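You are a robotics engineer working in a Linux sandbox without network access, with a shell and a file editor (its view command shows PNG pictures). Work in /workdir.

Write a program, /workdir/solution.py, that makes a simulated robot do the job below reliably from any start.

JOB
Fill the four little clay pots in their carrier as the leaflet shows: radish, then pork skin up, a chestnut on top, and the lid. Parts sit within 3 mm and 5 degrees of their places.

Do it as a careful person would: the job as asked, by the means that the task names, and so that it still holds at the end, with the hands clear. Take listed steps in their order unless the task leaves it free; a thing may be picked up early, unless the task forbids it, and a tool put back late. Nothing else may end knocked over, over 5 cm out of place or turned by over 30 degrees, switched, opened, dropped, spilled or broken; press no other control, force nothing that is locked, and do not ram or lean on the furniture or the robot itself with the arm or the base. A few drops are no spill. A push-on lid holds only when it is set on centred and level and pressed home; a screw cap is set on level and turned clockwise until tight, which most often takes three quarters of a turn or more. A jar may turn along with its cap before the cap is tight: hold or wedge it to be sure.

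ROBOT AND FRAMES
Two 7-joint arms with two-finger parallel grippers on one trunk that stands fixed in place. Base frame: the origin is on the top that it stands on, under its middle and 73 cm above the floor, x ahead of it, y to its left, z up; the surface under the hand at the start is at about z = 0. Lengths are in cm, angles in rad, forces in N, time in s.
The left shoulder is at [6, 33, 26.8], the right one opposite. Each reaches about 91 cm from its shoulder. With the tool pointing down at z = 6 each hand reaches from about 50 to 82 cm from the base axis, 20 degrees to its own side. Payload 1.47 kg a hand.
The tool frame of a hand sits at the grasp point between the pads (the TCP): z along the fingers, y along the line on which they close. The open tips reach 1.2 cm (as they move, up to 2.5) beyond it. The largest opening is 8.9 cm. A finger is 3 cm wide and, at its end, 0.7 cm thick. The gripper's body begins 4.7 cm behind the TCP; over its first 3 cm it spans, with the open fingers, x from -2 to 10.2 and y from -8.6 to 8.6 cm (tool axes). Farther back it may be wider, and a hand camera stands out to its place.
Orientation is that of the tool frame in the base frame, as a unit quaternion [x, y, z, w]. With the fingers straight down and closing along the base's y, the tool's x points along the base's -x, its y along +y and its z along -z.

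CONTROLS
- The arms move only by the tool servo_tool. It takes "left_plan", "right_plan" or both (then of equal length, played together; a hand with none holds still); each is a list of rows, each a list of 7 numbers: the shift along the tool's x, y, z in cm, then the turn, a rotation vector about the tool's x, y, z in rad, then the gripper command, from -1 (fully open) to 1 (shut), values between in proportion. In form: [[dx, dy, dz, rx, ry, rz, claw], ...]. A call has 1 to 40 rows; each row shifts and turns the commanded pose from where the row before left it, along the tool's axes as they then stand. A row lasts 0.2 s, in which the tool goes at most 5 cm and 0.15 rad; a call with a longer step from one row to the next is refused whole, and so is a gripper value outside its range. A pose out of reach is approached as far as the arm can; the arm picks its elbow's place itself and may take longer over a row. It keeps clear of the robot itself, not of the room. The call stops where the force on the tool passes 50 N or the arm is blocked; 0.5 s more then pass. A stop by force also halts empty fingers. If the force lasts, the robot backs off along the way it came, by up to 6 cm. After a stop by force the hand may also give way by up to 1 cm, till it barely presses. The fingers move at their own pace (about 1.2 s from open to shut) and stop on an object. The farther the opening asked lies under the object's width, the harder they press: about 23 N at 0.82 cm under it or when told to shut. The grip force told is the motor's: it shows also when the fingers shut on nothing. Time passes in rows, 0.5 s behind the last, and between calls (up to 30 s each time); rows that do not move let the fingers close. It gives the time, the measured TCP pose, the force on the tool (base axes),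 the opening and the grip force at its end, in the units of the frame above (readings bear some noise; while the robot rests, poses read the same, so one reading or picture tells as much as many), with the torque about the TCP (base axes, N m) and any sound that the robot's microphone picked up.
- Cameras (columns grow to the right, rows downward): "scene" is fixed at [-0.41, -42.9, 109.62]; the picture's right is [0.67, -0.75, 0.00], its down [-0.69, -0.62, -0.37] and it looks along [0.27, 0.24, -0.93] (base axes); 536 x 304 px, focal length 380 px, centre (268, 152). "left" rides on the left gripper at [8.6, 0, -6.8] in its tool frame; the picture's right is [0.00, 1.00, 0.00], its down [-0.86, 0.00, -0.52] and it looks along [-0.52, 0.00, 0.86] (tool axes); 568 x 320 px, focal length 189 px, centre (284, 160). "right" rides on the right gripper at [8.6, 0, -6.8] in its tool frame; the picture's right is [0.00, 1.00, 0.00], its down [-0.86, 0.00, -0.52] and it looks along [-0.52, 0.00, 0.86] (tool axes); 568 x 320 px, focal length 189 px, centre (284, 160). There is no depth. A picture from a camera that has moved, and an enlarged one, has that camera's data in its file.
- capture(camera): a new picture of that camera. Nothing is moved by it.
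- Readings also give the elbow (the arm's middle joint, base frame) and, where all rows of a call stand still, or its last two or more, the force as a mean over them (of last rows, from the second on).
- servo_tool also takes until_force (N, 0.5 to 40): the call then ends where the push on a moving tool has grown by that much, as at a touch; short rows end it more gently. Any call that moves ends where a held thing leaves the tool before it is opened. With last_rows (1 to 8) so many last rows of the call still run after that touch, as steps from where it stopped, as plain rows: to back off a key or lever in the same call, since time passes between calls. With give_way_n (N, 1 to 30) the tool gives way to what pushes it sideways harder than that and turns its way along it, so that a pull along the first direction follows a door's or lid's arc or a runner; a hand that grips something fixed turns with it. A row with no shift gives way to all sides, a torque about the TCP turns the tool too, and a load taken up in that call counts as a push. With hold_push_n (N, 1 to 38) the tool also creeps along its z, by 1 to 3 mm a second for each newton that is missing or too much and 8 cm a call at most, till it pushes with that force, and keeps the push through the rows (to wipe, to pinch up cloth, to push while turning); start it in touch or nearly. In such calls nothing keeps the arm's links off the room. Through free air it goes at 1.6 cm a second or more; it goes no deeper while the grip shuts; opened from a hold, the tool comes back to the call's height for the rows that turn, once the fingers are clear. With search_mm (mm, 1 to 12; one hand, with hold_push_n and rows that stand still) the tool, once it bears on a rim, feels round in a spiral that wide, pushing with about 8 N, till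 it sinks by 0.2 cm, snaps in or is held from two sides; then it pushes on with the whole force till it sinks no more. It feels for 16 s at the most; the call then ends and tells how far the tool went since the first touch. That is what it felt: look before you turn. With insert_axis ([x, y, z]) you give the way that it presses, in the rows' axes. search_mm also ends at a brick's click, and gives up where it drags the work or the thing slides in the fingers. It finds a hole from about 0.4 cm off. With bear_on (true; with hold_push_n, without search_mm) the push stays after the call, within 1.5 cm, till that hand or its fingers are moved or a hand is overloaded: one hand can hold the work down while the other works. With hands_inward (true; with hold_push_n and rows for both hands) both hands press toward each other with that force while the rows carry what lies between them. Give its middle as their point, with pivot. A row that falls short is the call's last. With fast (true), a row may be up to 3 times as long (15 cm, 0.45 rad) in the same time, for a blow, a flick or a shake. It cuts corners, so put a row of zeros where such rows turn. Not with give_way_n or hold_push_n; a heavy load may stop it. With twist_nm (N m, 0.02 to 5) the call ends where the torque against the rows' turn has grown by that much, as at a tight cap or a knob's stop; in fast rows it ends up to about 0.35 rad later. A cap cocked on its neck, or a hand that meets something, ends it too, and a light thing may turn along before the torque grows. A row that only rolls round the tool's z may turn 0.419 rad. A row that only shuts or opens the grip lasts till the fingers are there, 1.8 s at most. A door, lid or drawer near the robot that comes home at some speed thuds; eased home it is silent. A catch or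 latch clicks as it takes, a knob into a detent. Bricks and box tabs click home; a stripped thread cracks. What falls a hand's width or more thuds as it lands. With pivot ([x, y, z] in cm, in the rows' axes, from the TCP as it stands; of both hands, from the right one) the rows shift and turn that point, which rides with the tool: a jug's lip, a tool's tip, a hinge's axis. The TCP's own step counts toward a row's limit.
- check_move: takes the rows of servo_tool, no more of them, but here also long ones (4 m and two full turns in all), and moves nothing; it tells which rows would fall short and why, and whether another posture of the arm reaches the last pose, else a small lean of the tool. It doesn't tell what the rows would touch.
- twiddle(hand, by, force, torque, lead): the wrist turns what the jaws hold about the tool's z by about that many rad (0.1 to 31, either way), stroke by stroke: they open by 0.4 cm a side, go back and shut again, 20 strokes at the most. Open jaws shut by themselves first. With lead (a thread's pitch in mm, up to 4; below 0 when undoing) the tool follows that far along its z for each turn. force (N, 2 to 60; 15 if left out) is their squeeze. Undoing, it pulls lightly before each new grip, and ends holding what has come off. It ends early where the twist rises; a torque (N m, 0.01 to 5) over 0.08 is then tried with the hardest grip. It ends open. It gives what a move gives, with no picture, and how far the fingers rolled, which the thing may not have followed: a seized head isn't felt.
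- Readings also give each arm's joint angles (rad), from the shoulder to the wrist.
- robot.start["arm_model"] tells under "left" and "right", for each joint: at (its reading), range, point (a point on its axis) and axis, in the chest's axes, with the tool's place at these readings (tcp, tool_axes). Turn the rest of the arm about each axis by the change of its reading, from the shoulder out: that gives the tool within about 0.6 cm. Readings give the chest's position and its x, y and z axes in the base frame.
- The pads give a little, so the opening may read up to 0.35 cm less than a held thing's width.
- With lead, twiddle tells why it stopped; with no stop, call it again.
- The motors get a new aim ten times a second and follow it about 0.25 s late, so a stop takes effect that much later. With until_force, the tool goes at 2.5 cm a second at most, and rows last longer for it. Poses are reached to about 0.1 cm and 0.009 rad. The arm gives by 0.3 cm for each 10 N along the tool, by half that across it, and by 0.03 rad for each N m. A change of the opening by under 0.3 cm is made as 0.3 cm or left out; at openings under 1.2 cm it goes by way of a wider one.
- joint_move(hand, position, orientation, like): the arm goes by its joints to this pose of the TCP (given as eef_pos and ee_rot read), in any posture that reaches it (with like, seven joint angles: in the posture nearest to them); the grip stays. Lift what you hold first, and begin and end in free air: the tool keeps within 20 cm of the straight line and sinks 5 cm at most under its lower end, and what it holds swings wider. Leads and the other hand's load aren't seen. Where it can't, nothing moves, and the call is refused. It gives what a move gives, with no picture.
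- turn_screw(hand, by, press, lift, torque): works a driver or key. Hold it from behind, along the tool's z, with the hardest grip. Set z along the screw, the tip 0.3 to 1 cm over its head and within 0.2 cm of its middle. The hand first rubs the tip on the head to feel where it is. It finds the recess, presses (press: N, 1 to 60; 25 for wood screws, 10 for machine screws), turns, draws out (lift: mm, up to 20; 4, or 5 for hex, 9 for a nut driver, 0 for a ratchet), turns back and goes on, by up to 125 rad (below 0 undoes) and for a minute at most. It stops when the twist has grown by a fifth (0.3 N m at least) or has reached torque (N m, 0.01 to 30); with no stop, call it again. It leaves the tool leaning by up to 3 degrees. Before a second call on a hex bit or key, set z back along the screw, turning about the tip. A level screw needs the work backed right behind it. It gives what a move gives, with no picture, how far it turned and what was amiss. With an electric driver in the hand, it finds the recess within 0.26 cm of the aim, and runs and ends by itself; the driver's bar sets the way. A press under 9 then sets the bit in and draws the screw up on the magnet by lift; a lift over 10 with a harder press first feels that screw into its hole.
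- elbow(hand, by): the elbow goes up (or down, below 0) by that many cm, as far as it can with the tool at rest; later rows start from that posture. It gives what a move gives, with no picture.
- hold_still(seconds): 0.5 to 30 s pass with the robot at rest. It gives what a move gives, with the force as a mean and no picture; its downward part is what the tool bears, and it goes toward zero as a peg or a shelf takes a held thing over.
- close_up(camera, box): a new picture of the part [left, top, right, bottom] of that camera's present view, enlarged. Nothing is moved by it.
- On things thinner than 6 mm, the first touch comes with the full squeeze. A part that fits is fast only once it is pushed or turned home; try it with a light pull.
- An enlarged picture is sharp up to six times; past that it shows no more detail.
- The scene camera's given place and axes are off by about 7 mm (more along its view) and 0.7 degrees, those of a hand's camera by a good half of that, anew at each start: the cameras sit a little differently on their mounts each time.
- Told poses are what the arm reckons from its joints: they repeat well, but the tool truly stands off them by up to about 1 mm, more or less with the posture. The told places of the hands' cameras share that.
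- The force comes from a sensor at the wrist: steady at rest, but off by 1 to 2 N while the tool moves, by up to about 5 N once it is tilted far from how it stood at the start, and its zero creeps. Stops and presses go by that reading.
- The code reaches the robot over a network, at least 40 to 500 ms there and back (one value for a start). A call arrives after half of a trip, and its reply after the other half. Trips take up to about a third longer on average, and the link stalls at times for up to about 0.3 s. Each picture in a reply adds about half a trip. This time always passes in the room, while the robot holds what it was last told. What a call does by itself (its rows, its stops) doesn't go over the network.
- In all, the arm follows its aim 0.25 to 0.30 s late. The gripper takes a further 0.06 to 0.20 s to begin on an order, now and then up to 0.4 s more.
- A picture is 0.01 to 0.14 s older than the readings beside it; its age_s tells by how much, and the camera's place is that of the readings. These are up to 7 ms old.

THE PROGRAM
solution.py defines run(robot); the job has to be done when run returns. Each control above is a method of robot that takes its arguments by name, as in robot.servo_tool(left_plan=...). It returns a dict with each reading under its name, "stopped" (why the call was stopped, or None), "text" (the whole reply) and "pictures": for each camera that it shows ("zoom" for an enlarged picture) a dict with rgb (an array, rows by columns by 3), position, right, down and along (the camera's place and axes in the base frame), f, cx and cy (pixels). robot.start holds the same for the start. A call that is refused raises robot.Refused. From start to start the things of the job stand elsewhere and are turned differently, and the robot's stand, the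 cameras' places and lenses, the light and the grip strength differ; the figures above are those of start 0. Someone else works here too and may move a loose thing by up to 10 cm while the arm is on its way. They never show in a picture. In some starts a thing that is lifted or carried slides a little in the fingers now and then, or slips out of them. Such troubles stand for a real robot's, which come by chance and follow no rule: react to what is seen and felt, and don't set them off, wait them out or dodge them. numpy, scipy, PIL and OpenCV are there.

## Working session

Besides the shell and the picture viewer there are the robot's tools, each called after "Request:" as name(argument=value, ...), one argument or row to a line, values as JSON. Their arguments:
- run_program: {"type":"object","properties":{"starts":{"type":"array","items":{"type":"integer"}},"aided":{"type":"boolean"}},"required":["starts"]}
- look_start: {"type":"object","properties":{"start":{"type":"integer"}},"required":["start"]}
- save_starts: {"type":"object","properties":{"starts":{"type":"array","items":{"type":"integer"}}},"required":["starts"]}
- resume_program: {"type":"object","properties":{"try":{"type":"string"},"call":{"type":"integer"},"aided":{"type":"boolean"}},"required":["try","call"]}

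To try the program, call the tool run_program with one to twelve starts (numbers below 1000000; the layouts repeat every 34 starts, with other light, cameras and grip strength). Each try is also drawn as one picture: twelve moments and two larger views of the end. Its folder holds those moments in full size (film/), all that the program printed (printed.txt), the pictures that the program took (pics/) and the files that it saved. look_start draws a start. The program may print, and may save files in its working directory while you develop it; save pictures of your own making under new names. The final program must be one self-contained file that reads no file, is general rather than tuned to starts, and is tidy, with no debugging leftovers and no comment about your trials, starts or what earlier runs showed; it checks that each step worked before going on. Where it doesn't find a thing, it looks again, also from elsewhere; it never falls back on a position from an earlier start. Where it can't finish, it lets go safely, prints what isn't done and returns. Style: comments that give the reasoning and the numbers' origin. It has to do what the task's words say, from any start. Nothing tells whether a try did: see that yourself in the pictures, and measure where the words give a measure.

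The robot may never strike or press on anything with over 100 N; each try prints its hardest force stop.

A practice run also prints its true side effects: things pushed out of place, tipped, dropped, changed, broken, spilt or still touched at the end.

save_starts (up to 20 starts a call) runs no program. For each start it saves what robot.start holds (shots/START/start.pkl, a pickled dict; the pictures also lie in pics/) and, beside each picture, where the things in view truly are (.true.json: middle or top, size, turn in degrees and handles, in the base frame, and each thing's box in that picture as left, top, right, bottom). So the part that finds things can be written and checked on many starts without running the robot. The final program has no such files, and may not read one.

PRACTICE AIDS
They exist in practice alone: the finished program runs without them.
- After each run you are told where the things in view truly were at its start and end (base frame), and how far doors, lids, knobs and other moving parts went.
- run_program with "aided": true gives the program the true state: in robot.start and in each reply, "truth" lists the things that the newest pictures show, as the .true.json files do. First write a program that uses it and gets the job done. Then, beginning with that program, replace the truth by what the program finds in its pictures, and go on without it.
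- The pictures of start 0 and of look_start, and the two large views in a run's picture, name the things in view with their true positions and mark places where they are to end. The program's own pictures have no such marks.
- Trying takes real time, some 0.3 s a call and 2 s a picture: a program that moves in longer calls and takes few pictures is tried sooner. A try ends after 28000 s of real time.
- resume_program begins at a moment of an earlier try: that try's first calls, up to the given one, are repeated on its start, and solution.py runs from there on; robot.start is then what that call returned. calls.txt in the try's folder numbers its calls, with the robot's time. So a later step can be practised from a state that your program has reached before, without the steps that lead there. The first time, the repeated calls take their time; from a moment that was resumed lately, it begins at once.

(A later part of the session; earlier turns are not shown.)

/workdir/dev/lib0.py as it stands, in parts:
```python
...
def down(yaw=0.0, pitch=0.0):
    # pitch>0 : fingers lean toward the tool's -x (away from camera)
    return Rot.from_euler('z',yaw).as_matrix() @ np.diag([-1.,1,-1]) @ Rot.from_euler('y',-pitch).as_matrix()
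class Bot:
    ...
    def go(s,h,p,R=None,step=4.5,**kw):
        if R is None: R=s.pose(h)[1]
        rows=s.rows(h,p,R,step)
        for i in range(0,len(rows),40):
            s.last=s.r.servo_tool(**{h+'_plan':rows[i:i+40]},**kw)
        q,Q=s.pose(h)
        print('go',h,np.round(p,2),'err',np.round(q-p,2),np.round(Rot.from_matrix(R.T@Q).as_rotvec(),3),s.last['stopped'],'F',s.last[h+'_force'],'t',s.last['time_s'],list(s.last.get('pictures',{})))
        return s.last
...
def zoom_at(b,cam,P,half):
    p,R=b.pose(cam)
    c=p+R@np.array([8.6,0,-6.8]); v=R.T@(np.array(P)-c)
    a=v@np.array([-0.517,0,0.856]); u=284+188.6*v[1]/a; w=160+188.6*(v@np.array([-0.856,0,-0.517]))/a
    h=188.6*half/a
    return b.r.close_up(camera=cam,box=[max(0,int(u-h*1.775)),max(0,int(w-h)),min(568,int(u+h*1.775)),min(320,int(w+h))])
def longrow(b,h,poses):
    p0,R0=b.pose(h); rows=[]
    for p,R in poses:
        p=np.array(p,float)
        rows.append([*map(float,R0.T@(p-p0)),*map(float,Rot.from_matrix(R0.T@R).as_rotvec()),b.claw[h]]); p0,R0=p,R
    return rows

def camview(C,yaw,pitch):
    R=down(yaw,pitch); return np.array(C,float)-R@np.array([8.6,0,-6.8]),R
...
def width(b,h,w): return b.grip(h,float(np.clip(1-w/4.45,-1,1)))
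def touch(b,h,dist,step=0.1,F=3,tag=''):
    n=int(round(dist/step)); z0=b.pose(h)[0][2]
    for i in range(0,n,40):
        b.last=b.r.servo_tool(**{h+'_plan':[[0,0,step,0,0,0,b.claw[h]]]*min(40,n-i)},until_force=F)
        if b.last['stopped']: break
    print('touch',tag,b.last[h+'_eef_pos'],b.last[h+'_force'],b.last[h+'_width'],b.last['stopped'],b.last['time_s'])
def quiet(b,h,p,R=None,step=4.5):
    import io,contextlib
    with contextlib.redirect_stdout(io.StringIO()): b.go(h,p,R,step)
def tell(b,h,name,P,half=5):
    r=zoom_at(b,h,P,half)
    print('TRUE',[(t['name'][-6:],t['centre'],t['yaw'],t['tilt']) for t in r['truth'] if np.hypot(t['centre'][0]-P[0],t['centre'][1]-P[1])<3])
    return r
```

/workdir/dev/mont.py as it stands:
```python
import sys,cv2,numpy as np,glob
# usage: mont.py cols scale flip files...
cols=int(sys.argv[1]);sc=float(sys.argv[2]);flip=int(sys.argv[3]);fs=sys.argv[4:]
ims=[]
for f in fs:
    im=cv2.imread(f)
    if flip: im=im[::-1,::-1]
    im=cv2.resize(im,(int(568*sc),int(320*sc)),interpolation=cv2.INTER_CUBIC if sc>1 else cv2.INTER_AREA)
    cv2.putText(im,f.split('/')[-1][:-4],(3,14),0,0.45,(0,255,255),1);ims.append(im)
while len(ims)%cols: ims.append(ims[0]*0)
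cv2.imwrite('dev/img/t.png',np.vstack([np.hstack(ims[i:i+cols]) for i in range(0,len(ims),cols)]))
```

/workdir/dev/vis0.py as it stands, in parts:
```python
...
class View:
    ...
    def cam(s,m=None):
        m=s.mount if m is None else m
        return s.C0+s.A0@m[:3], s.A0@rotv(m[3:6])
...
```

View /workdir/dev/img/t.png

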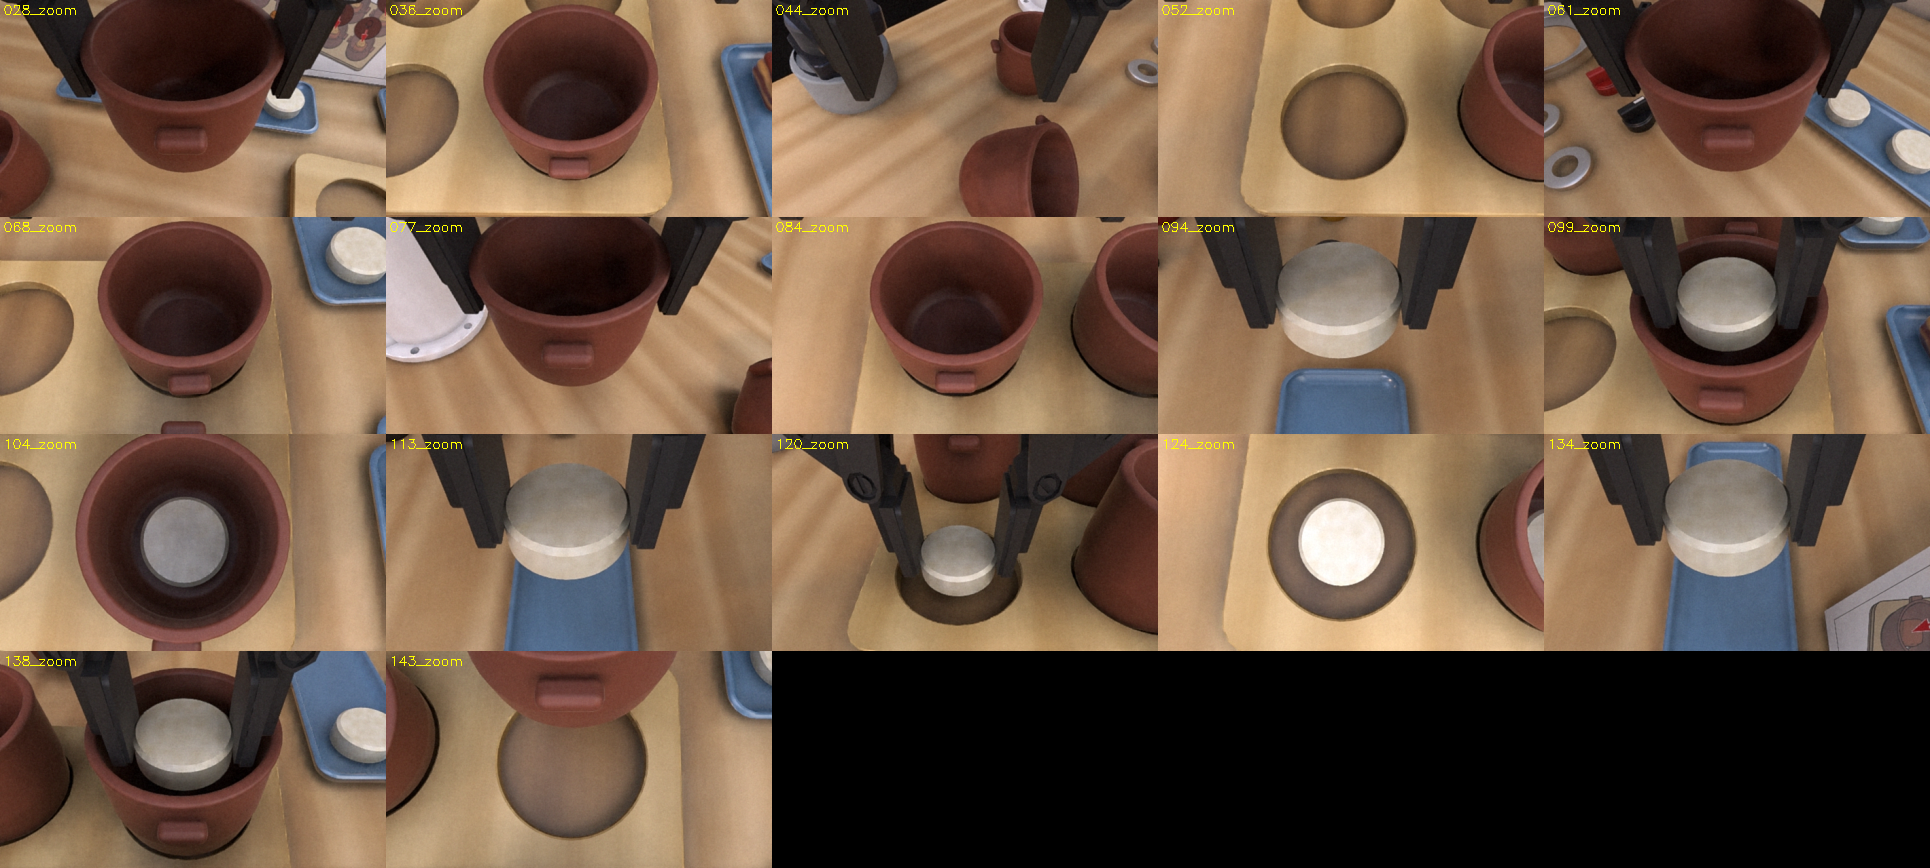

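```bash
cd /workdir; sed -n 30,42p runs/010_start0/calls.txt; ls runs/010_start0/film; cat dev/lib0.py > solution.py; cat >> solution.py <<'E'
def run(robot):
    b=Bot(robot); h='left'; b.claw[h]=1
    print(robot.start['left_eef_pos'],robot.start['left_width'])
    r=b.go(h,[18.1,.3,14],None,2)
    print({k:v for k,v in r.items() if k not in ('truth','text') and not k.startswith(('right','chest'))})
    r=robot.capture(camera='scene'); print([(t['centre'],t['tilt']) for t in r['truth'] if 'pot' in t['name']])
    r=robot.hold_still(seconds=1); print(r['text'][-200:])
E
```

```text
30 35.5 s close_up
31 37.7 s servo_tool
32 39.1 s servo_tool
33 40.0 s servo_tool
34 41.4 s servo_tool
35 43.2 s servo_tool
36 44.8 s servo_tool
37 44.9 s close_up
38 45.7 s servo_tool
39 49.0 s servo_tool
40 52.6 s servo_tool
41 54.8 s servo_tool
42 56.6 s servo_tool
00_0s.png
01_11s.png
02_30s.png
03_41s.png
04_55s.png
05_73s.png
06_84s.png
07_100s.png
08_114s.png
09_127s.png
10_151s.png
11_161s.png
```

Request:
resume_program(
  try="010_start0",
  call=35,
  aided=true,
)

```text
start 0: the program ran to its end; ended at 47 s after 3 calls; force stops 0; side effects: none; picture: runs/011_start0/film.png
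truly, at the start (base frame, cm): bamboo carrier middle [30.2, -19.1, 1.0], turned -93.0 degrees; little clay pot middle [18.1, 0.3, 3.1], turned -44.0 degrees; radish round middle [48.0, 13.3, 1.3], turned -90.0 degrees; braised pork square middle [49.0, -22.6, 1.8], turned -86.0 degrees; glazed chestnut middle [26.3, -60.3, 1.4], turned -95.0 degrees; little clay lid middle [27.1, -36.8, 1.9], turned -88.0 degrees; little clay pot middle [13.6, 15.4, 3.1], turned 54.0 degrees; radish round middle [48.0, 6.1, 1.3], turned -90.0 degrees; braised pork square middle [49.0, -29.2, 1.8], turned -96.0 degrees; glazed chestnut middle [32.2, -60.9, 1.4], turned -45.0 degrees; little clay lid middle [16.8, -37.2, 1.9], turned -93.0 degrees; little clay pot middle [37.3, 0.1, 3.1], turned 10.0 degrees; radish round middle [48.0, -1.1, 1.3], turned -90.0 degrees; braised pork square middle [49.0, -35.8, 1.8], turned -88.0 degrees; glazed chestnut middle [38.2, -61.3, 1.4], turned 5.0 degrees; little clay lid middle [39.1, -36.1, 1.9], turned -89.0 degrees
truly, at the end (base frame, cm): bamboo carrier middle [30.2, -19.1, 1.0], turned -93.0 degrees; little clay pot middle [7.7, 8.3, 4.0], turned 118.0 degrees; radish round middle [48.0, 13.3, 1.3], turned -90.0 degrees; braised pork square middle [49.0, -22.6, 1.8], turned -86.0 degrees; glazed chestnut middle [26.3, -60.3, 1.4], turned -95.0 degrees; little clay lid middle [27.1, -36.8, 1.9], turned -88.0 degrees; little clay pot middle [13.6, 15.4, 3.1], turned 54.0 degrees; radish round middle [48.0, 6.1, 1.3], turned -90.0 degrees; braised pork square middle [49.0, -29.2, 1.8], turned -96.0 degrees; glazed chestnut middle [32.2, -60.9, 1.4], turned -45.0 degrees; little clay lid middle [16.8, -37.2, 1.9], turned -93.0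 degrees; little clay pot middle [35.2, -24.6, 4.1], turned 87.0 degrees; radish round middle [48.0, -1.1, 1.3], turned -90.0 degrees; braised pork square middle [49.0, -35.8, 1.8], turned -88.0 degrees; glazed chestnut middle [38.2, -61.3, 1.4], turned 5.0 degrees; little clay lid middle [39.1, -36.1, 1.9], turned -89.0 degrees
[18.1, 0.32, 5.66] 7.87
go left [18.1  0.3 14. ] err [ 0.03 -0.06  0.03] [-0.002  0.001 -0.   ] None F [0.4, 0.2, 0.0] t 44.8 []
{'stopped': None, 'time_s': 44.8, 'left_eef_pos': [18.13, 0.24, 14.03], 'left_ee_rot': [0.926, -0.377, 0.0, 0.003], 'left_force': [0.4, 0.2, 0.0], 'left_moment': [-0.02, 0.05, 0.0], 'left_width': 7.65, 'left_finger_force': 1.4, 'left_joint angles': [1.218, -0.281, -0.003, 2.604, 0.003, 0.815, 0.438], 'left_elbow': [4.89, 35.9, 56.4], "left joints allow a turn about the tool's z of": [3.665, -2.793], 'pictures': {}}
[([18.4, -4.8, 4.6], 64), ([13.6, 15.4, 3.1], 0), ([35.2, -24.6, 4.1], 0)]
nt angles: [-1.484, -0.257, -0.061, 2.185, -0.016, 1.213, 1.606]
right_elbow: [5.51, -30.71, 56.49]
chest position: [-0.02, 0.01, 26.79]
chest axes: [[1.0, 0.0, 0.0], [0.0, 1.0, 0.0], [0.0, 0.0, 1.0]]
```

```bash
cd /workdir; awk '$2>108 && $2<120' runs/010_start0/calls.txt | tr '\n' ';'; cat dev/lib0.py > solution.py; cat >> solution.py <<'E'
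def run(robot):
    b=Bot(robot); pi=np.pi; h='right'; log=[]
    quiet(b,'left',[30,25,25],down(pi/2))
    cy=np.radians(-92.84); s=[35.2,-24.6]; Rs=down(cy)
    def T(name,P,half):
        r=tell(b,h,name,P,half); log.append((h,name,r['pictures']['zoom'],r['truth']))
    def check():
        quiet(b,h,*camview([s[0],s[1]+2,24],1.5*pi,-0.2)); T('check',[*s,6],5)
    for yaw in [1.5,3,4.5]: quiet(b,h,[32,-50,25],down(yaw))
    check()
    x,y,R=49,-22.6,down(np.radians(-86))
    quiet(b,h,[x,y,13],R); width(b,h,4.4); T('pork',[x,y,2],4); quiet(b,h,[x,y,4.2],R,2)
    for w in [3.3,3.0]: width(b,h,w)
    T('pork',[x,y,2],4)
    quiet(b,h,[x,y,12.5],R,2); T('pork',[x,y,10],4); quiet(b,h,[*s,12.5],Rs); T('pork',[*s,8],6); quiet(b,h,[*s,7.4],Rs,2); touch(b,h,1.2,tag='pork'); T('pork',[*s,6],5)
    width(b,h,3.8); quiet(b,h,[*s,12],Rs,1.5); check()
    x,y,R=32.2,-60.9,down(np.radians(-45))
    quiet(b,h,[x,y,13],R); width(b,h,4); T('nut',[x,y,1.4],3); quiet(b,h,[x,y,3.2],R,2)
    for w in [2.8,2.4]: width(b,h,w)
    T('nut',[x,y,1.4],3)
    quiet(b,h,[x,y,12],R,2); T('nut',[x,y,10],3); quiet(b,h,[*s,12],Rs); quiet(b,h,[*s,9],Rs,2); touch(b,h,1.2,F=2,tag='nut'); T('nut',[*s,7],5)
    width(b,h,3.4); quiet(b,h,[*s,12],Rs,1.5); check()
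    x,y,R=39.1,-36.1,Rs
    quiet(b,h,[x,y,13],R); width(b,h,3); T('lid',[x,y,1.4],5); quiet(b,h,[x,y,4.8],R,2); width(b,h,0); T('lid',[x,y,1.4],5)
    quiet(b,h,[x,y,13],R,2); T('lid',[x,y,10],5); quiet(b,h,[*s,13],Rs);T('lid',[*s,9],6); quiet(b,h,[*s,12.4],Rs,2); touch(b,h,1.5,tag='lid'); T('lid',[*s,7],5)
    width(b,h,3); quiet(b,h,[*s,16],Rs,1.5); check()
    pickle.dump(log,open('views.pkl','wb'))
E
```

```text
79 108.3 s servo_tool;80 109.9 s servo_tool;81 110.0 s close_up;82 111.1 s servo_tool;83 112.7 s servo_tool;84 113.9 s servo_tool;85 114.0 s close_up;86 116.0 s servo_tool;87 117.0 s servo_tool;88 118.7 s servo_tool;89 119.7 s servo_tool;
```

Request:
resume_program(
  try="010_start0",
  call=85,
  aided=true,
)

```text
start 0: the program ran to its end; ended at 188 s after 58 calls; force stops 0; side effects: none; picture: runs/012_start0/film.png
truly, at the start (base frame, cm): bamboo carrier middle [30.2, -19.1, 1.0], turned -93.0 degrees; little clay pot middle [18.1, 0.3, 3.1], turned -44.0 degrees; radish round middle [48.0, 13.3, 1.3], turned -90.0 degrees; braised pork square middle [49.0, -22.6, 1.8], turned -86.0 degrees; glazed chestnut middle [26.3, -60.3, 1.4], turned -95.0 degrees; little clay lid middle [27.1, -36.8, 1.9], turned -88.0 degrees; little clay pot middle [13.6, 15.4, 3.1], turned 54.0 degrees; radish round middle [48.0, 6.1, 1.3], turned -90.0 degrees; braised pork square middle [49.0, -29.2, 1.8], turned -96.0 degrees; glazed chestnut middle [32.2, -60.9, 1.4], turned -45.0 degrees; little clay lid middle [16.8, -37.2, 1.9], turned -93.0 degrees; little clay pot middle [37.3, 0.1, 3.1], turned 10.0 degrees; radish round middle [48.0, -1.1, 1.3], turned -90.0 degrees; braised pork square middle [49.0, -35.8, 1.8],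 turned -88.0 degrees; glazed chestnut middle [38.2, -61.3, 1.4], turned 5.0 degrees; little clay lid middle [39.1, -36.1, 1.9], turned -89.0 degrees
truly, at the end (base frame, cm): bamboo carrier middle [30.2, -19.1, 1.0], turned -93.0 degrees; little clay pot middle [17.8, 0.1, 3.1], turned -44.0 degrees; radish round middle [48.0, 13.3, 1.3], turned -90.0 degrees; glazed chestnut middle [27.0, -60.0, 1.4], turned -95.0 degrees; little clay lid middle [27.1, -36.8, 1.9], turned -88.0 degrees; little clay pot middle [21.1, -16.0, 5.1], turned 78.0 degrees; radish round middle [48.0, 6.1, 1.3], turned -90.0 degrees; braised pork square middle [49.0, -29.2, 1.8], turned -96.0 degrees; little clay lid middle [16.8, -37.2, 1.9], turned -93.0 degrees; little clay pot middle [35.2, -24.7, 4.1], turned 71.0 degrees; radish round middle [48.0, -1.1, 1.3], turned -90.0 degrees; braised pork square middle [49.0, -35.8, 1.8], turned -88.0 degrees; glazed chestnut middle [38.9, -61.0, 1.4], turned 5.0 degrees; little clay lid middle [35.3, -24.6, 8.9], turned -89.0 degrees; little clay pot middle [33.4, -16.8, 5.3], turned -60.0 degrees; radish round middle [48.0, -8.3, 1.3], turned -90.0 degrees
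TRUE [('ay pot', [35.3, -24.7, 4.1], 71.0, 0)]
grip right 0.011235955056179692 4.45 0.1
TRUE [('square', [49.0, -22.6, 1.8], -86.0, 0)]
grip right 0.2584269662921349 3.39 1.1
grip right 0.3258426966292135 3.26 6.0
TRUE [('square', [49.0, -22.6, 1.8], -86.0, 0)]
TRUE [('square', [49.0, -22.7, 10.1], -86.0, 0)]
TRUE [('square', [35.2, -24.5, 10.1], -93.0, 0), ('ay pot', [35.3, -24.7, 4.1], 71.0, 0)]
touch pork [35.25, -24.56, 6.21] [0.1, 0.0, -0.5] 3.26 None 146.6
TRUE [('square', [35.2, -24.6, 3.8], -93.0, 0), ('ay pot', [35.3, -24.7, 4.1], 71.0, 0)]
grip right 0.1460674157303371 3.71 0.0
TRUE [('square', [35.0, -24.6, 2.9], -95.0, 0), ('ay pot', [35.2, -24.7, 4.1], 71.0, 0)]
grip right 0.101123595505618 4.03 0.2
TRUE [('estnut', [32.2, -60.9, 1.4], -45.0, 6)]
grip right 0.3707865168539326 2.91 2.1
grip right 0.4606741573033708 2.72 7.9
TRUE [('estnut', [32.3, -60.9, 1.4], -55.0, 10)]
TRUE [('estnut', [31.7, -60.7, 9.4], -56.0, 11)]
touch nut [35.22, -24.49, 7.88] [0.3, -0.1, -0.2] 2.72 None 169.5
TRUE [('square', [35.0, -24.6, 2.9], -95.0, 0), ('estnut', [35.2, -24.3, 5.7], -104.0, 10), ('ay pot', [35.2, -24.7, 4.1], 71.0, 0)]
grip right 0.2359550561797753 3.46 0.1
TRUE [('square', [35.0, -24.6, 2.9], -95.0, 0), ('estnut', [35.1, -24.3, 5.1], -106.0, 6), ('ay pot', [35.2, -24.7, 4.1], 71.0, 0)]
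grip right 0.3258426966292135 2.94 0.0
TRUE [('ay lid', [39.1, -36.1, 1.9], -89.0, 0)]
grip right 1.0 1.89 22.7
TRUE [('ay lid', [39.1, -36.1, 1.9], -89.0, 0)]
TRUE [('ay lid', [39.1, -36.0, 10.0], -89.0, 0)]
TRUE [('square', [35.0, -24.6, 2.9], -95.0, 0), ('estnut', [35.1, -24.3, 5.1], -106.0, 6), ('ay pot', [35.2, -24.7, 4.1], 71.0, 0), ('ay lid', [35.1, -24.5, 10.0], -89.0, 0)]
touch lid [35.31, -24.63, 12.07] [0.2, 0.0, -0.7] 1.89 stopped in row 7 (right hand): the force on the tool changed by as much as was asked; the commanded pose now lies on the row's line, as far along as the tool got 184.8
TRUE [('square', [35.0, -24.6, 2.9], -95.0, 0), ('estnut', [35.1, -24.3, 5.1], -106.0, 6), ('ay pot', [35.2, -24.7, 4.1], 71.0, 0), ('ay lid', [35.3, -24.6, 9.1], -89.0, 2)]
grip right 0.3258426966292135 3.01 0.0
TRUE [('square', [35.0, -24.6, 2.9], -95.0, 0), ('estnut', [35.1, -24.3, 5.1], -106.0, 6), ('ay pot', [35.2, -24.7, 4.1], 71.0, 0), ('ay lid', [35.3, -24.6, 8.9], -89.0, 6)]
```

```bash
cd /workdir; sed 's/stopped in row \([0-9]*\).*tool got/STOP\1/' runs/012_start0/printed.txt | head -14;  python3 dev/mont.py 5 0.68 1 $(ls runs/012_start0/pics/*zoom.png)
```

```text
TRUE [('ay pot', [35.3, -24.7, 4.1], 71.0, 0)]
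grip right 0.011235955056179692 4.45 0.1
TRUE [('square', [49.0, -22.6, 1.8], -86.0, 0)]
grip right 0.2584269662921349 3.39 1.1
grip right 0.3258426966292135 3.26 6.0
TRUE [('square', [49.0, -22.6, 1.8], -86.0, 0)]
TRUE [('square', [49.0, -22.7, 10.1], -86.0, 0)]
TRUE [('square', [35.2, -24.5, 10.1], -93.0, 0), ('ay pot', [35.3, -24.7, 4.1], 71.0, 0)]
touch pork [35.25, -24.56, 6.21] [0.1, 0.0, -0.5] 3.26 None 146.6
TRUE [('square', [35.2, -24.6, 3.8], -93.0, 0), ('ay pot', [35.3, -24.7, 4.1], 71.0, 0)]
grip right 0.1460674157303371 3.71 0.0
TRUE [('square', [35.0, -24.6, 2.9], -95.0, 0), ('ay pot', [35.2, -24.7, 4.1], 71.0, 0)]
grip right 0.101123595505618 4.03 0.2
TRUE [('estnut', [32.2, -60.9, 1.4], -45.0, 6)]
```

View /workdir/dev/img/t.png

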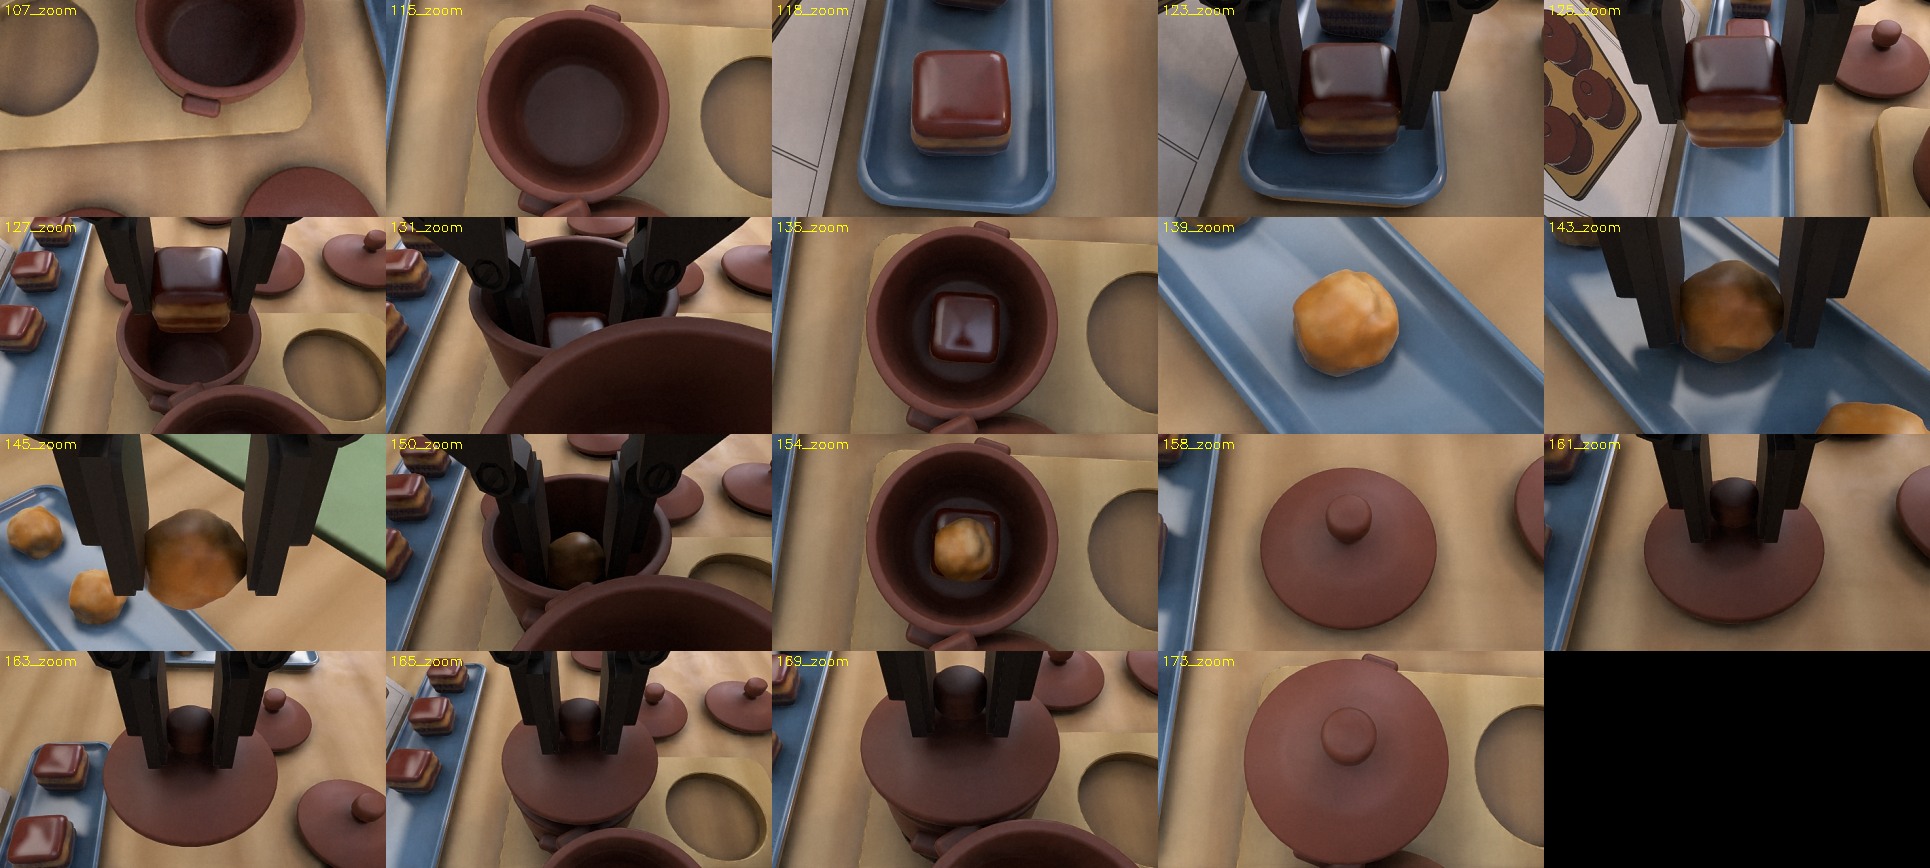

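```bash
cd /workdir; cat dev/lib0.py > solution.py; cat >> solution.py <<'E'
def run(robot):
    b=Bot(robot); log=[]; pi=np.pi
    def shot(h,name,P=None,half=None):
        r=robot.capture(camera=h) if P is None else zoom_at(b,h,P,half)
        log.append((h,name,list(r['pictures'].values())[0],r.get('truth')))
    h='right'
    quiet(b,h,*camview([25,-62,40],0,0.3)); shot(h,'wide')
    quiet(b,h,*camview([45,-68,36],1.1,0.2)); shot(h,'wide')
    quiet(b,h,*camview([50,-66,20],1.3,0.4)); shot(h,'wide')
    quiet(b,h,[25,-60,35],down(0.5))
    h='left'
    quiet(b,h,*camview([22,-15,42],0,0.35)); shot(h,'wide')
    quiet(b,h,*camview([28,5,30],0,0.35)); shot(h,'wide')
    quiet(b,h,*camview([45,28,35],-0.0,0.2)); shot(h,'wide')
    pickle.dump(log,open('views.pkl','wb'))
E
```

```text
(no output)
```

Request:
run_program(
  starts=[15],
  aided=true,
)

```text
start 15: the program ran to its end; ended at 20 s after 13 calls; force stops 0; side effects: none; picture: runs/013_start15/film.png
truly, at the start (base frame, cm): bamboo carrier middle [29.7, -21.0, 1.0], turned -88.0 degrees; little clay pot middle [19.7, 0.6, 3.1], turned 11.0 degrees; radish round middle [48.0, 13.3, 1.3], turned -90.0 degrees; braised pork square middle [48.9, -19.8, 1.8], turned -88.0 degrees; glazed chestnut middle [14.5, -61.8, 1.4], turned -99.0 degrees; little clay lid middle [25.7, -37.8, 1.9], turned -91.0 degrees; little clay pot middle [18.5, 14.1, 3.1], turned -15.0 degrees; radish round middle [48.0, 6.1, 1.3], turned -90.0 degrees; braised pork square middle [48.8, -26.4, 1.8], turned -98.0 degrees; glazed chestnut middle [20.3, -62.7, 1.4], turned -49.0 degrees; little clay lid middle [16.6, -49.6, 1.9], turned -34.0 degrees; little clay pot middle [37.1, -3.3, 3.1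], turned -4.0 degrees; radish round middle [48.0, -1.1, 1.3], turned -90.0 degrees; braised pork square middle [48.6, -33.0, 1.8], turned -90.0 degrees; glazed chestnut middle [26.2, -63.6, 1.4], turned 1.0 degrees; little clay lid middle [57.1, -53.8, 1.9], turned 14.0 degrees
truly, at the end (base frame, cm): bamboo carrier middle [29.7, -21.0, 1.0], turned -88.0 degrees; little clay pot middle [19.7, 0.6, 3.1], turned 11.0 degrees; radish round middle [48.0, 13.3, 1.3], turned -90.0 degrees; braised pork square middle [48.9, -19.8, 1.8], turned -88.0 degrees; glazed chestnut middle [14.5, -61.8, 1.4], turned -99.0 degrees; little clay lid middle [25.7, -37.8, 1.9], turned -91.0 degrees; little clay pot middle [18.5, 14.1, 3.1], turned -15.0 degrees; radish round middle [48.0, 6.1, 1.3], turned -90.0 degrees; braised pork square middle [48.8, -26.4, 1.8], turned -98.0 degrees; glazed chestnut middle [20.3, -62.7, 1.4], turned -49.0 degrees; little clay lid middle [16.6, -49.6, 1.9], turned -34.0 degrees; little clay pot middle [37.1, -3.3, 3.1], turned -4.0 degrees; radish round middle [48.0, -1.1, 1.3], turned -90.0 degrees; braised pork square middle [48.6, -33.0, 1.8], turned -90.0 degrees; glazed chestnut middle [26.2, -63.6, 1.4], turned 1.0 degrees; little clay lid middle [57.1, -53.8, 1.9], turned 14.0 degrees
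```

```bash
cd /workdir; python3 dev/mont.py 3 1 0 $(ls runs/013_start15/pics/*.png | tail -n +4)
```

```text
(no output)
```

View /workdir/dev/img/t.png

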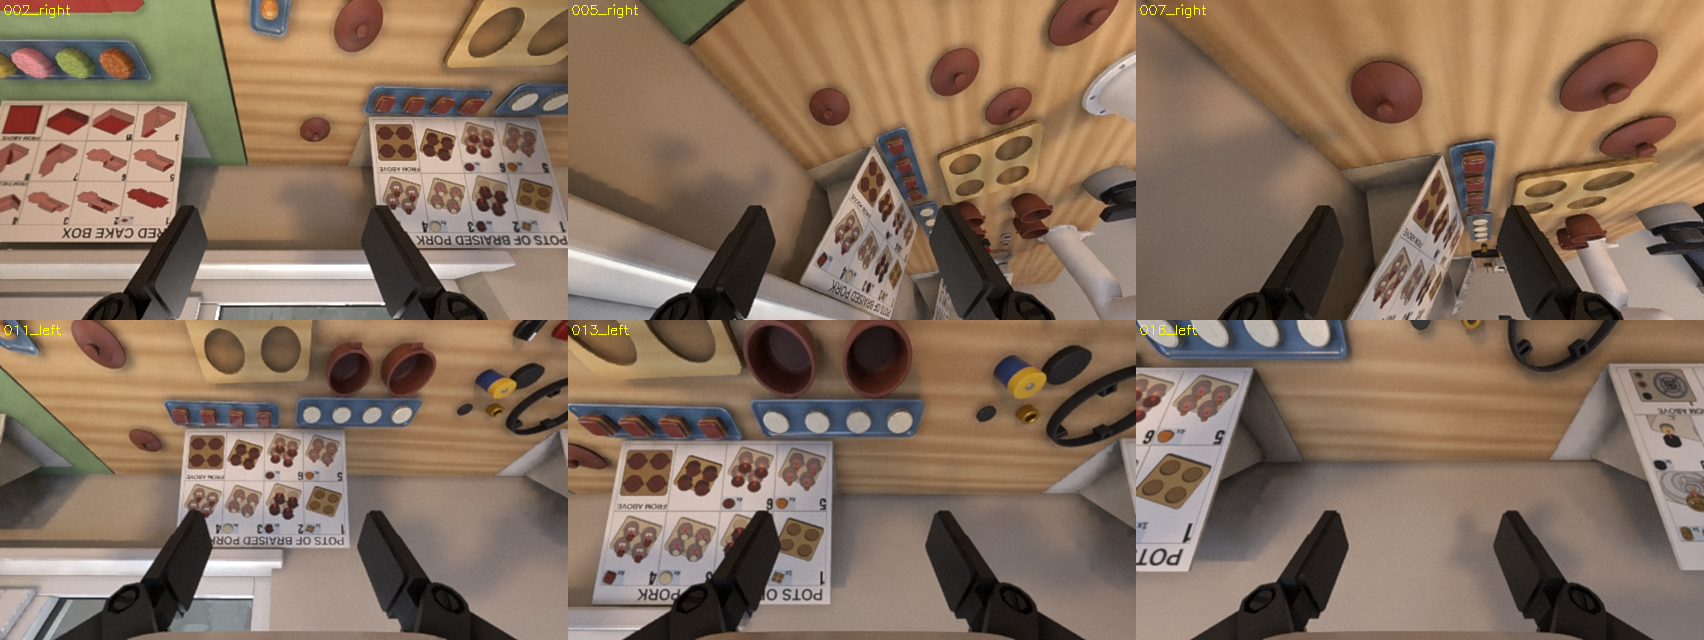

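```bash
cd /workdir; cat > dev/tri.py <<'E'
import sys; sys.path.insert(0,'dev')
from vis0 import *
log=pickle.load(open('runs/013_start15/views.pkl','rb'))
V=[View(l[2],np.zeros(6)) for l in log]
def ray(i,u,v):
    C,A=V[i].cam(); u-=568*(i%3); v-=320*(i//3); d=A@np.r_[(np.array([u,v])-V[i].c)/V[i].f,1]; return C,d/np.linalg.norm(d)
def flat(i,u,v,z=0): C,d=ray(i,u,v); return (C+d*(z-C[2])/d[2]).round(1)
def tri(*obs):
    A=0;b=0
    for o in obs:
        C,d=ray(*o); M=np.eye(3)-np.outer(d,d); A=A+M;b=b+M@C
    return np.linalg.solve(A,b).round(1)
print('leaflet foot R',flat(0,369,117),flat(3,184,429),flat(1,872,146),flat(2,1443,155))
print('leaflet foot L',flat(3,345,429),flat(4,832,442),flat(5,1253,368))
print('top L',tri((3,349,548),(4,829,604),(5,1188,571)))
print('top R',tri((4,592,603),(1,803,284)))
print('wall',flat(5,1303,460),flat(5,1550,459),flat(0,247,165),flat(0,350,166),flat(3,113,474),flat(1,815,170))
print('table right edge',flat(0,247,165),flat(0,215,5))
print('left leaflet',flat(5,1610,364),'right leaflet',flat(0,187,101))
print('sill end',tri((0,514,264),(3,282,560)),tri((0,497,251),(3,278,548)))
print('spool',tri((3,502,384),(4,1027,383)))
E
python3 dev/tri.py
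```

```text
leaflet foot R [ 53.5 -40.3   0. ] [ 52.5 -41.5   0. ] [ 53.6 -40.2   0. ] [ 53.  -39.7   0. ]
leaflet foot L [52.3  1.4  0. ] [52.9  1.   0. ] [52.5  0.8  0. ]
top L [67.6  1.  26.2]
top R [ 67.6 -40.7  26.7]
wall [71.3  1.   0. ] [71.1 58.   0. ] [ 72.8 -74.    0. ] [ 73.1 -39.9   0. ] [ 71.1 -73.4   0. ] [ 70.8 -39.6   0. ]
table right edge [ 72.8 -74.    0. ] [ 31.3 -73.5   0. ]
left leaflet [52.1 58.8  0. ] right leaflet [ 49.2 -85.    0. ]
sill end [ 67.1 -15.2  29.8] [ 67.6 -16.2  27. ]
spool [39.6 29.4  2.8]
```

```bash
cd /workdir; cat dev/lib0.py > solution.py; cat >> solution.py <<'E'
def run(robot):
    b=Bot(robot); log=[]; pi=np.pi
    def shot(h,name,P=None,half=None):
        r=robot.capture(camera=h) if P is None else zoom_at(b,h,P,half)
        log.append((h,name,list(r['pictures'].values())[0],r.get('truth'),b.last))
    c=[28.2,-9.5,2]
    quiet(b,'right',[25,-60,30],down(0))
    for h in ['left','right']:
        quiet(b,h,[35,-9.5,30],down(0.8))
        for z,yaw in [(30,.5),(30,1),(30,1.5),(16,1.5),(16,1),(16,.5)]:
            quiet(b,h,[c[0],c[1],z],down(yaw*pi)); shot(h,'cal',c,12.5)
        if h=='left': quiet(b,h,[25,40,30],down(pi/2))
    h='right'
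    nuts=[[23.9,-53.5,1.4],[29.8,-53.7,1.4],[35.8,-53.7,1.4]]
    quiet(b,h,[32,-45,20],down(0.3))
    for yaw in [0.2,1.2,2.2,3.2,4.2]:
        d=np.array([np.cos(yaw),np.sin(yaw),0])
        for back,z,p in [(3,15,0),(12,8.5,0.45)]:
            quiet(b,h,*camview(np.array([30,-53.7,z])-d*back,yaw,p))
            for n in nuts:
                try: shot(h,'nut',n,2.3)
                except robot.Refused: pass
            if back==3: shot(h,'wide')
        quiet(b,h,[30,-53.7,14],down(yaw))
    for r in [11,13,15,17,19]:
        for yaw in [pi/2,pi,1.5*pi]:
            quiet(b,h,[32,-33,20],down(yaw))
            for t in ([0,0.3,0.6] if yaw==pi else [0]):
                a=robot.check_move(right_plan=longrow(b,h,[([6+r,-33,12],down(yaw,t)),([6+r,-33,5],down(yaw,t))]))
                print(r,round(yaw,1),t,a['text'][28:130])
    R=down(1.5*pi); x,y=36.9,-27
    quiet(b,h,[x,y,13],R); width(b,h,3); quiet(b,h,[x,y,4.8],R,2); width(b,h,0); quiet(b,h,[x,y,12],R,2); quiet(b,h,[x,-20,26],R)
    quiet(b,'left',[37,15,22],down(pi)); quiet(b,'left',[37,5,22],down(1.5*pi,0.0))
    for z in (22.5,17):
        quiet(b,'left',*camview([37,2,z],1.5*pi,0.9)); shot('left','lid',[x,-20,22.5],4); print(b.last['right_eef_pos'],b.last['right_width'])
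    pickle.dump(log,open('views.pkl','wb'))
E
```

```text
(no output)
```

Request:
run_program(
  starts=[1],
  aided=true,
)

```text
start 1: the program ran to its end; ended at 161 s after 131 calls; force stops 0; side effects: lp lid2 is still touched; picture: runs/014_start1/film.png
truly, at the start (base frame, cm): bamboo carrier middle [28.2, -9.5, 1.0], turned -93.0 degrees; radish round middle [48.0, 23.3, 1.3], turned -90.0 degrees; braised pork square middle [47.2, -11.1, 1.8], turned -85.0 degrees; glazed chestnut middle [23.9, -53.5, 1.4], turned -91.0 degrees; little clay lid middle [20.6, -27.7, 1.9], turned -87.0 degrees; little clay pot middle [24.6, 23.6, 3.1], turned -164.0 degrees; radish round middle [48.0, 16.1, 1.3], turned -90.0 degrees; braised pork square middle [47.3, -17.7, 1.8], turned -95.0 degrees; glazed chestnut middle [29.8, -53.7, 1.4], turned -41.0 degrees; little clay lid middle [25.2, -40.0, 1.9], turned -11.0 degrees; little clay pot middle [37.2, 9.3, 3.1], turned -1.0 degrees; radish round middle [48.0, 8.9, 1.3], turned -90.0 degrees; braised pork square middle [47.4, -24.3, 1.8], turned -87.0 degrees; glazed chestnut middle [35.8, -53.7, 1.4], turned 9.0 degrees; little clay lid middle [36.9, -27.0, 1.9], turned -87.0 degrees; little clay pot middle [37.3, 20.0, 3.1], turned 11.0 degrees
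truly, at the end (base frame, cm): bamboo carrier middle [28.2, -9.5, 1.0], turned -93.0 degrees; radish round middle [48.0, 23.3, 1.3], turned -90.0 degrees; braised pork square middle [47.2, -11.1, 1.8], turned -85.0 degrees; glazed chestnut middle [23.9, -53.5, 1.4], turned -91.0 degrees; little clay lid middle [20.6, -27.7, 1.9], turned -87.0 degrees; little clay pot middle [24.6, 23.6, 3.1], turned -164.0 degrees; radish round middle [48.0, 16.1, 1.3], turned -90.0 degrees; braised pork square middle [47.3, -17.7, 1.8], turned -95.0 degrees; glazed chestnut middle [29.8, -53.7, 1.4], turned -41.0 degrees; little clay lid middle [25.2, -40.0, 1.9], turned -11.0 degrees; little clay pot middle [37.2, 9.3, 3.1], turned -1.0 degrees; radish round middle [48.0, 8.9, 1.3], turned -90.0 degrees; braised pork square middle [47.4, -24.3, 1.8], turned -87.0 degrees; glazed chestnut middle [35.8, -53.7, 1.4], turned 9.0 degrees; little clay lid middle [36.9, -20.0, 23.0], turned -87.0 degrees; little clay pot middle [37.3, 20.0, 3.1], turned 11.0 degrees
11 1.6 0  row 1, 2 (row 1: the arm would meet the robot's body; short by 4.8 cm and 0.0 rad; no clear posture r
11 3.1 0  row 1, 2 (row 1: the arm would meet the robot's body; short by 3.1 cm and 0.0 rad; no clear posture r
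11 3.1 0.3 
11 3.1 0.6 
11 4.7 0  row 1, 2 (row 1: the arm would meet the robot's body; short by 5.0 cm and 0.0 rad; no clear posture r
13 1.6 0  row 1, 2 (row 1: joint 2, 7 at its end (1 is at the shoulder); short by 15.0 cm and 0.349 rad; no cle
13 3.1 0  row 1, 2 (row 1: joint 2, 7 at its end (1 is at the shoulder); short by 15.3 cm and 1.902 rad; anothe
13 3.1 0.3  row 1, 2 (row 1: joint 2, 7 at its end (1 is at the shoulder); short by 15.3 cm and 1.92 rad; another
13 3.1 0.6  row 1, 2 (row 1: joint 2, 7 at its end (1 is at the shoulder); short by 15.3 cm and 1.972 rad; anothe
13 4.7 0  row 1, 2 (row 1: the arm would meet the robot's body; short by 2.9 cm and 0.0 rad; no clear posture r
15 1.6 0  row 1, 2 (row 1: the arm would meet the robot's body; short by 0.8 cm and 0.0 rad; no clear posture r
15 3.1 0  row 2 (row 2: joint 2, 4 at its end (1 is at the shoulder); short by 3.6 cm and 0.0 rad; another post
15 3.1 0.3 
15 3.1 0.6 
15 4.7 0  row 1, 2 (row 1: the arm would meet the robot's body; short by 0.6 cm and 0.0 rad; no clear posture r
17 1.6 0 
17 3.1 0 
17 3.1 0.3 
17 3.1 0.6 
17 4.7 0 
19 1.6 0 
19 3.1 0 
19 3.1 0.3 
19 3.1 0.6 
19 4.7 0 
grip right 0.3258426966292135 3.0 0.2
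grip right 1.0 1.88 28.3
[36.94, -19.95, 25.89] 1.88
[36.94, -19.95, 25.89] 1.88
```

```bash
cd /workdir; head -12 runs/014_start1/printed.txt; python3 dev/mont.py 7 0.48 1 $(ls runs/014_start1/pics/*.png | tail -n +4)
```

```text
11 1.6 0  row 1, 2 (row 1: the arm would meet the robot's body; short by 4.8 cm and 0.0 rad; no clear posture r
11 3.1 0  row 1, 2 (row 1: the arm would meet the robot's body; short by 3.1 cm and 0.0 rad; no clear posture r
11 3.1 0.3 
11 3.1 0.6 
11 4.7 0  row 1, 2 (row 1: the arm would meet the robot's body; short by 5.0 cm and 0.0 rad; no clear posture r
13 1.6 0  row 1, 2 (row 1: joint 2, 7 at its end (1 is at the shoulder); short by 15.0 cm and 0.349 rad; no cle
13 3.1 0  row 1, 2 (row 1: joint 2, 7 at its end (1 is at the shoulder); short by 15.3 cm and 1.902 rad; anothe
13 3.1 0.3  row 1, 2 (row 1: joint 2, 7 at its end (1 is at the shoulder); short by 15.3 cm and 1.92 rad; another
13 3.1 0.6  row 1, 2 (row 1: joint 2, 7 at its end (1 is at the shoulder); short by 15.3 cm and 1.972 rad; anothe
13 4.7 0  row 1, 2 (row 1: the arm would meet the robot's body; short by 2.9 cm and 0.0 rad; no clear posture r
15 1.6 0  row 1, 2 (row 1: the arm would meet the robot's body; short by 0.8 cm and 0.0 rad; no clear posture r
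15 3.1 0  row 2 (row 2: joint 2, 4 at its end (1 is at the shoulder); short by 3.6 cm and 0.0 rad; another post
```

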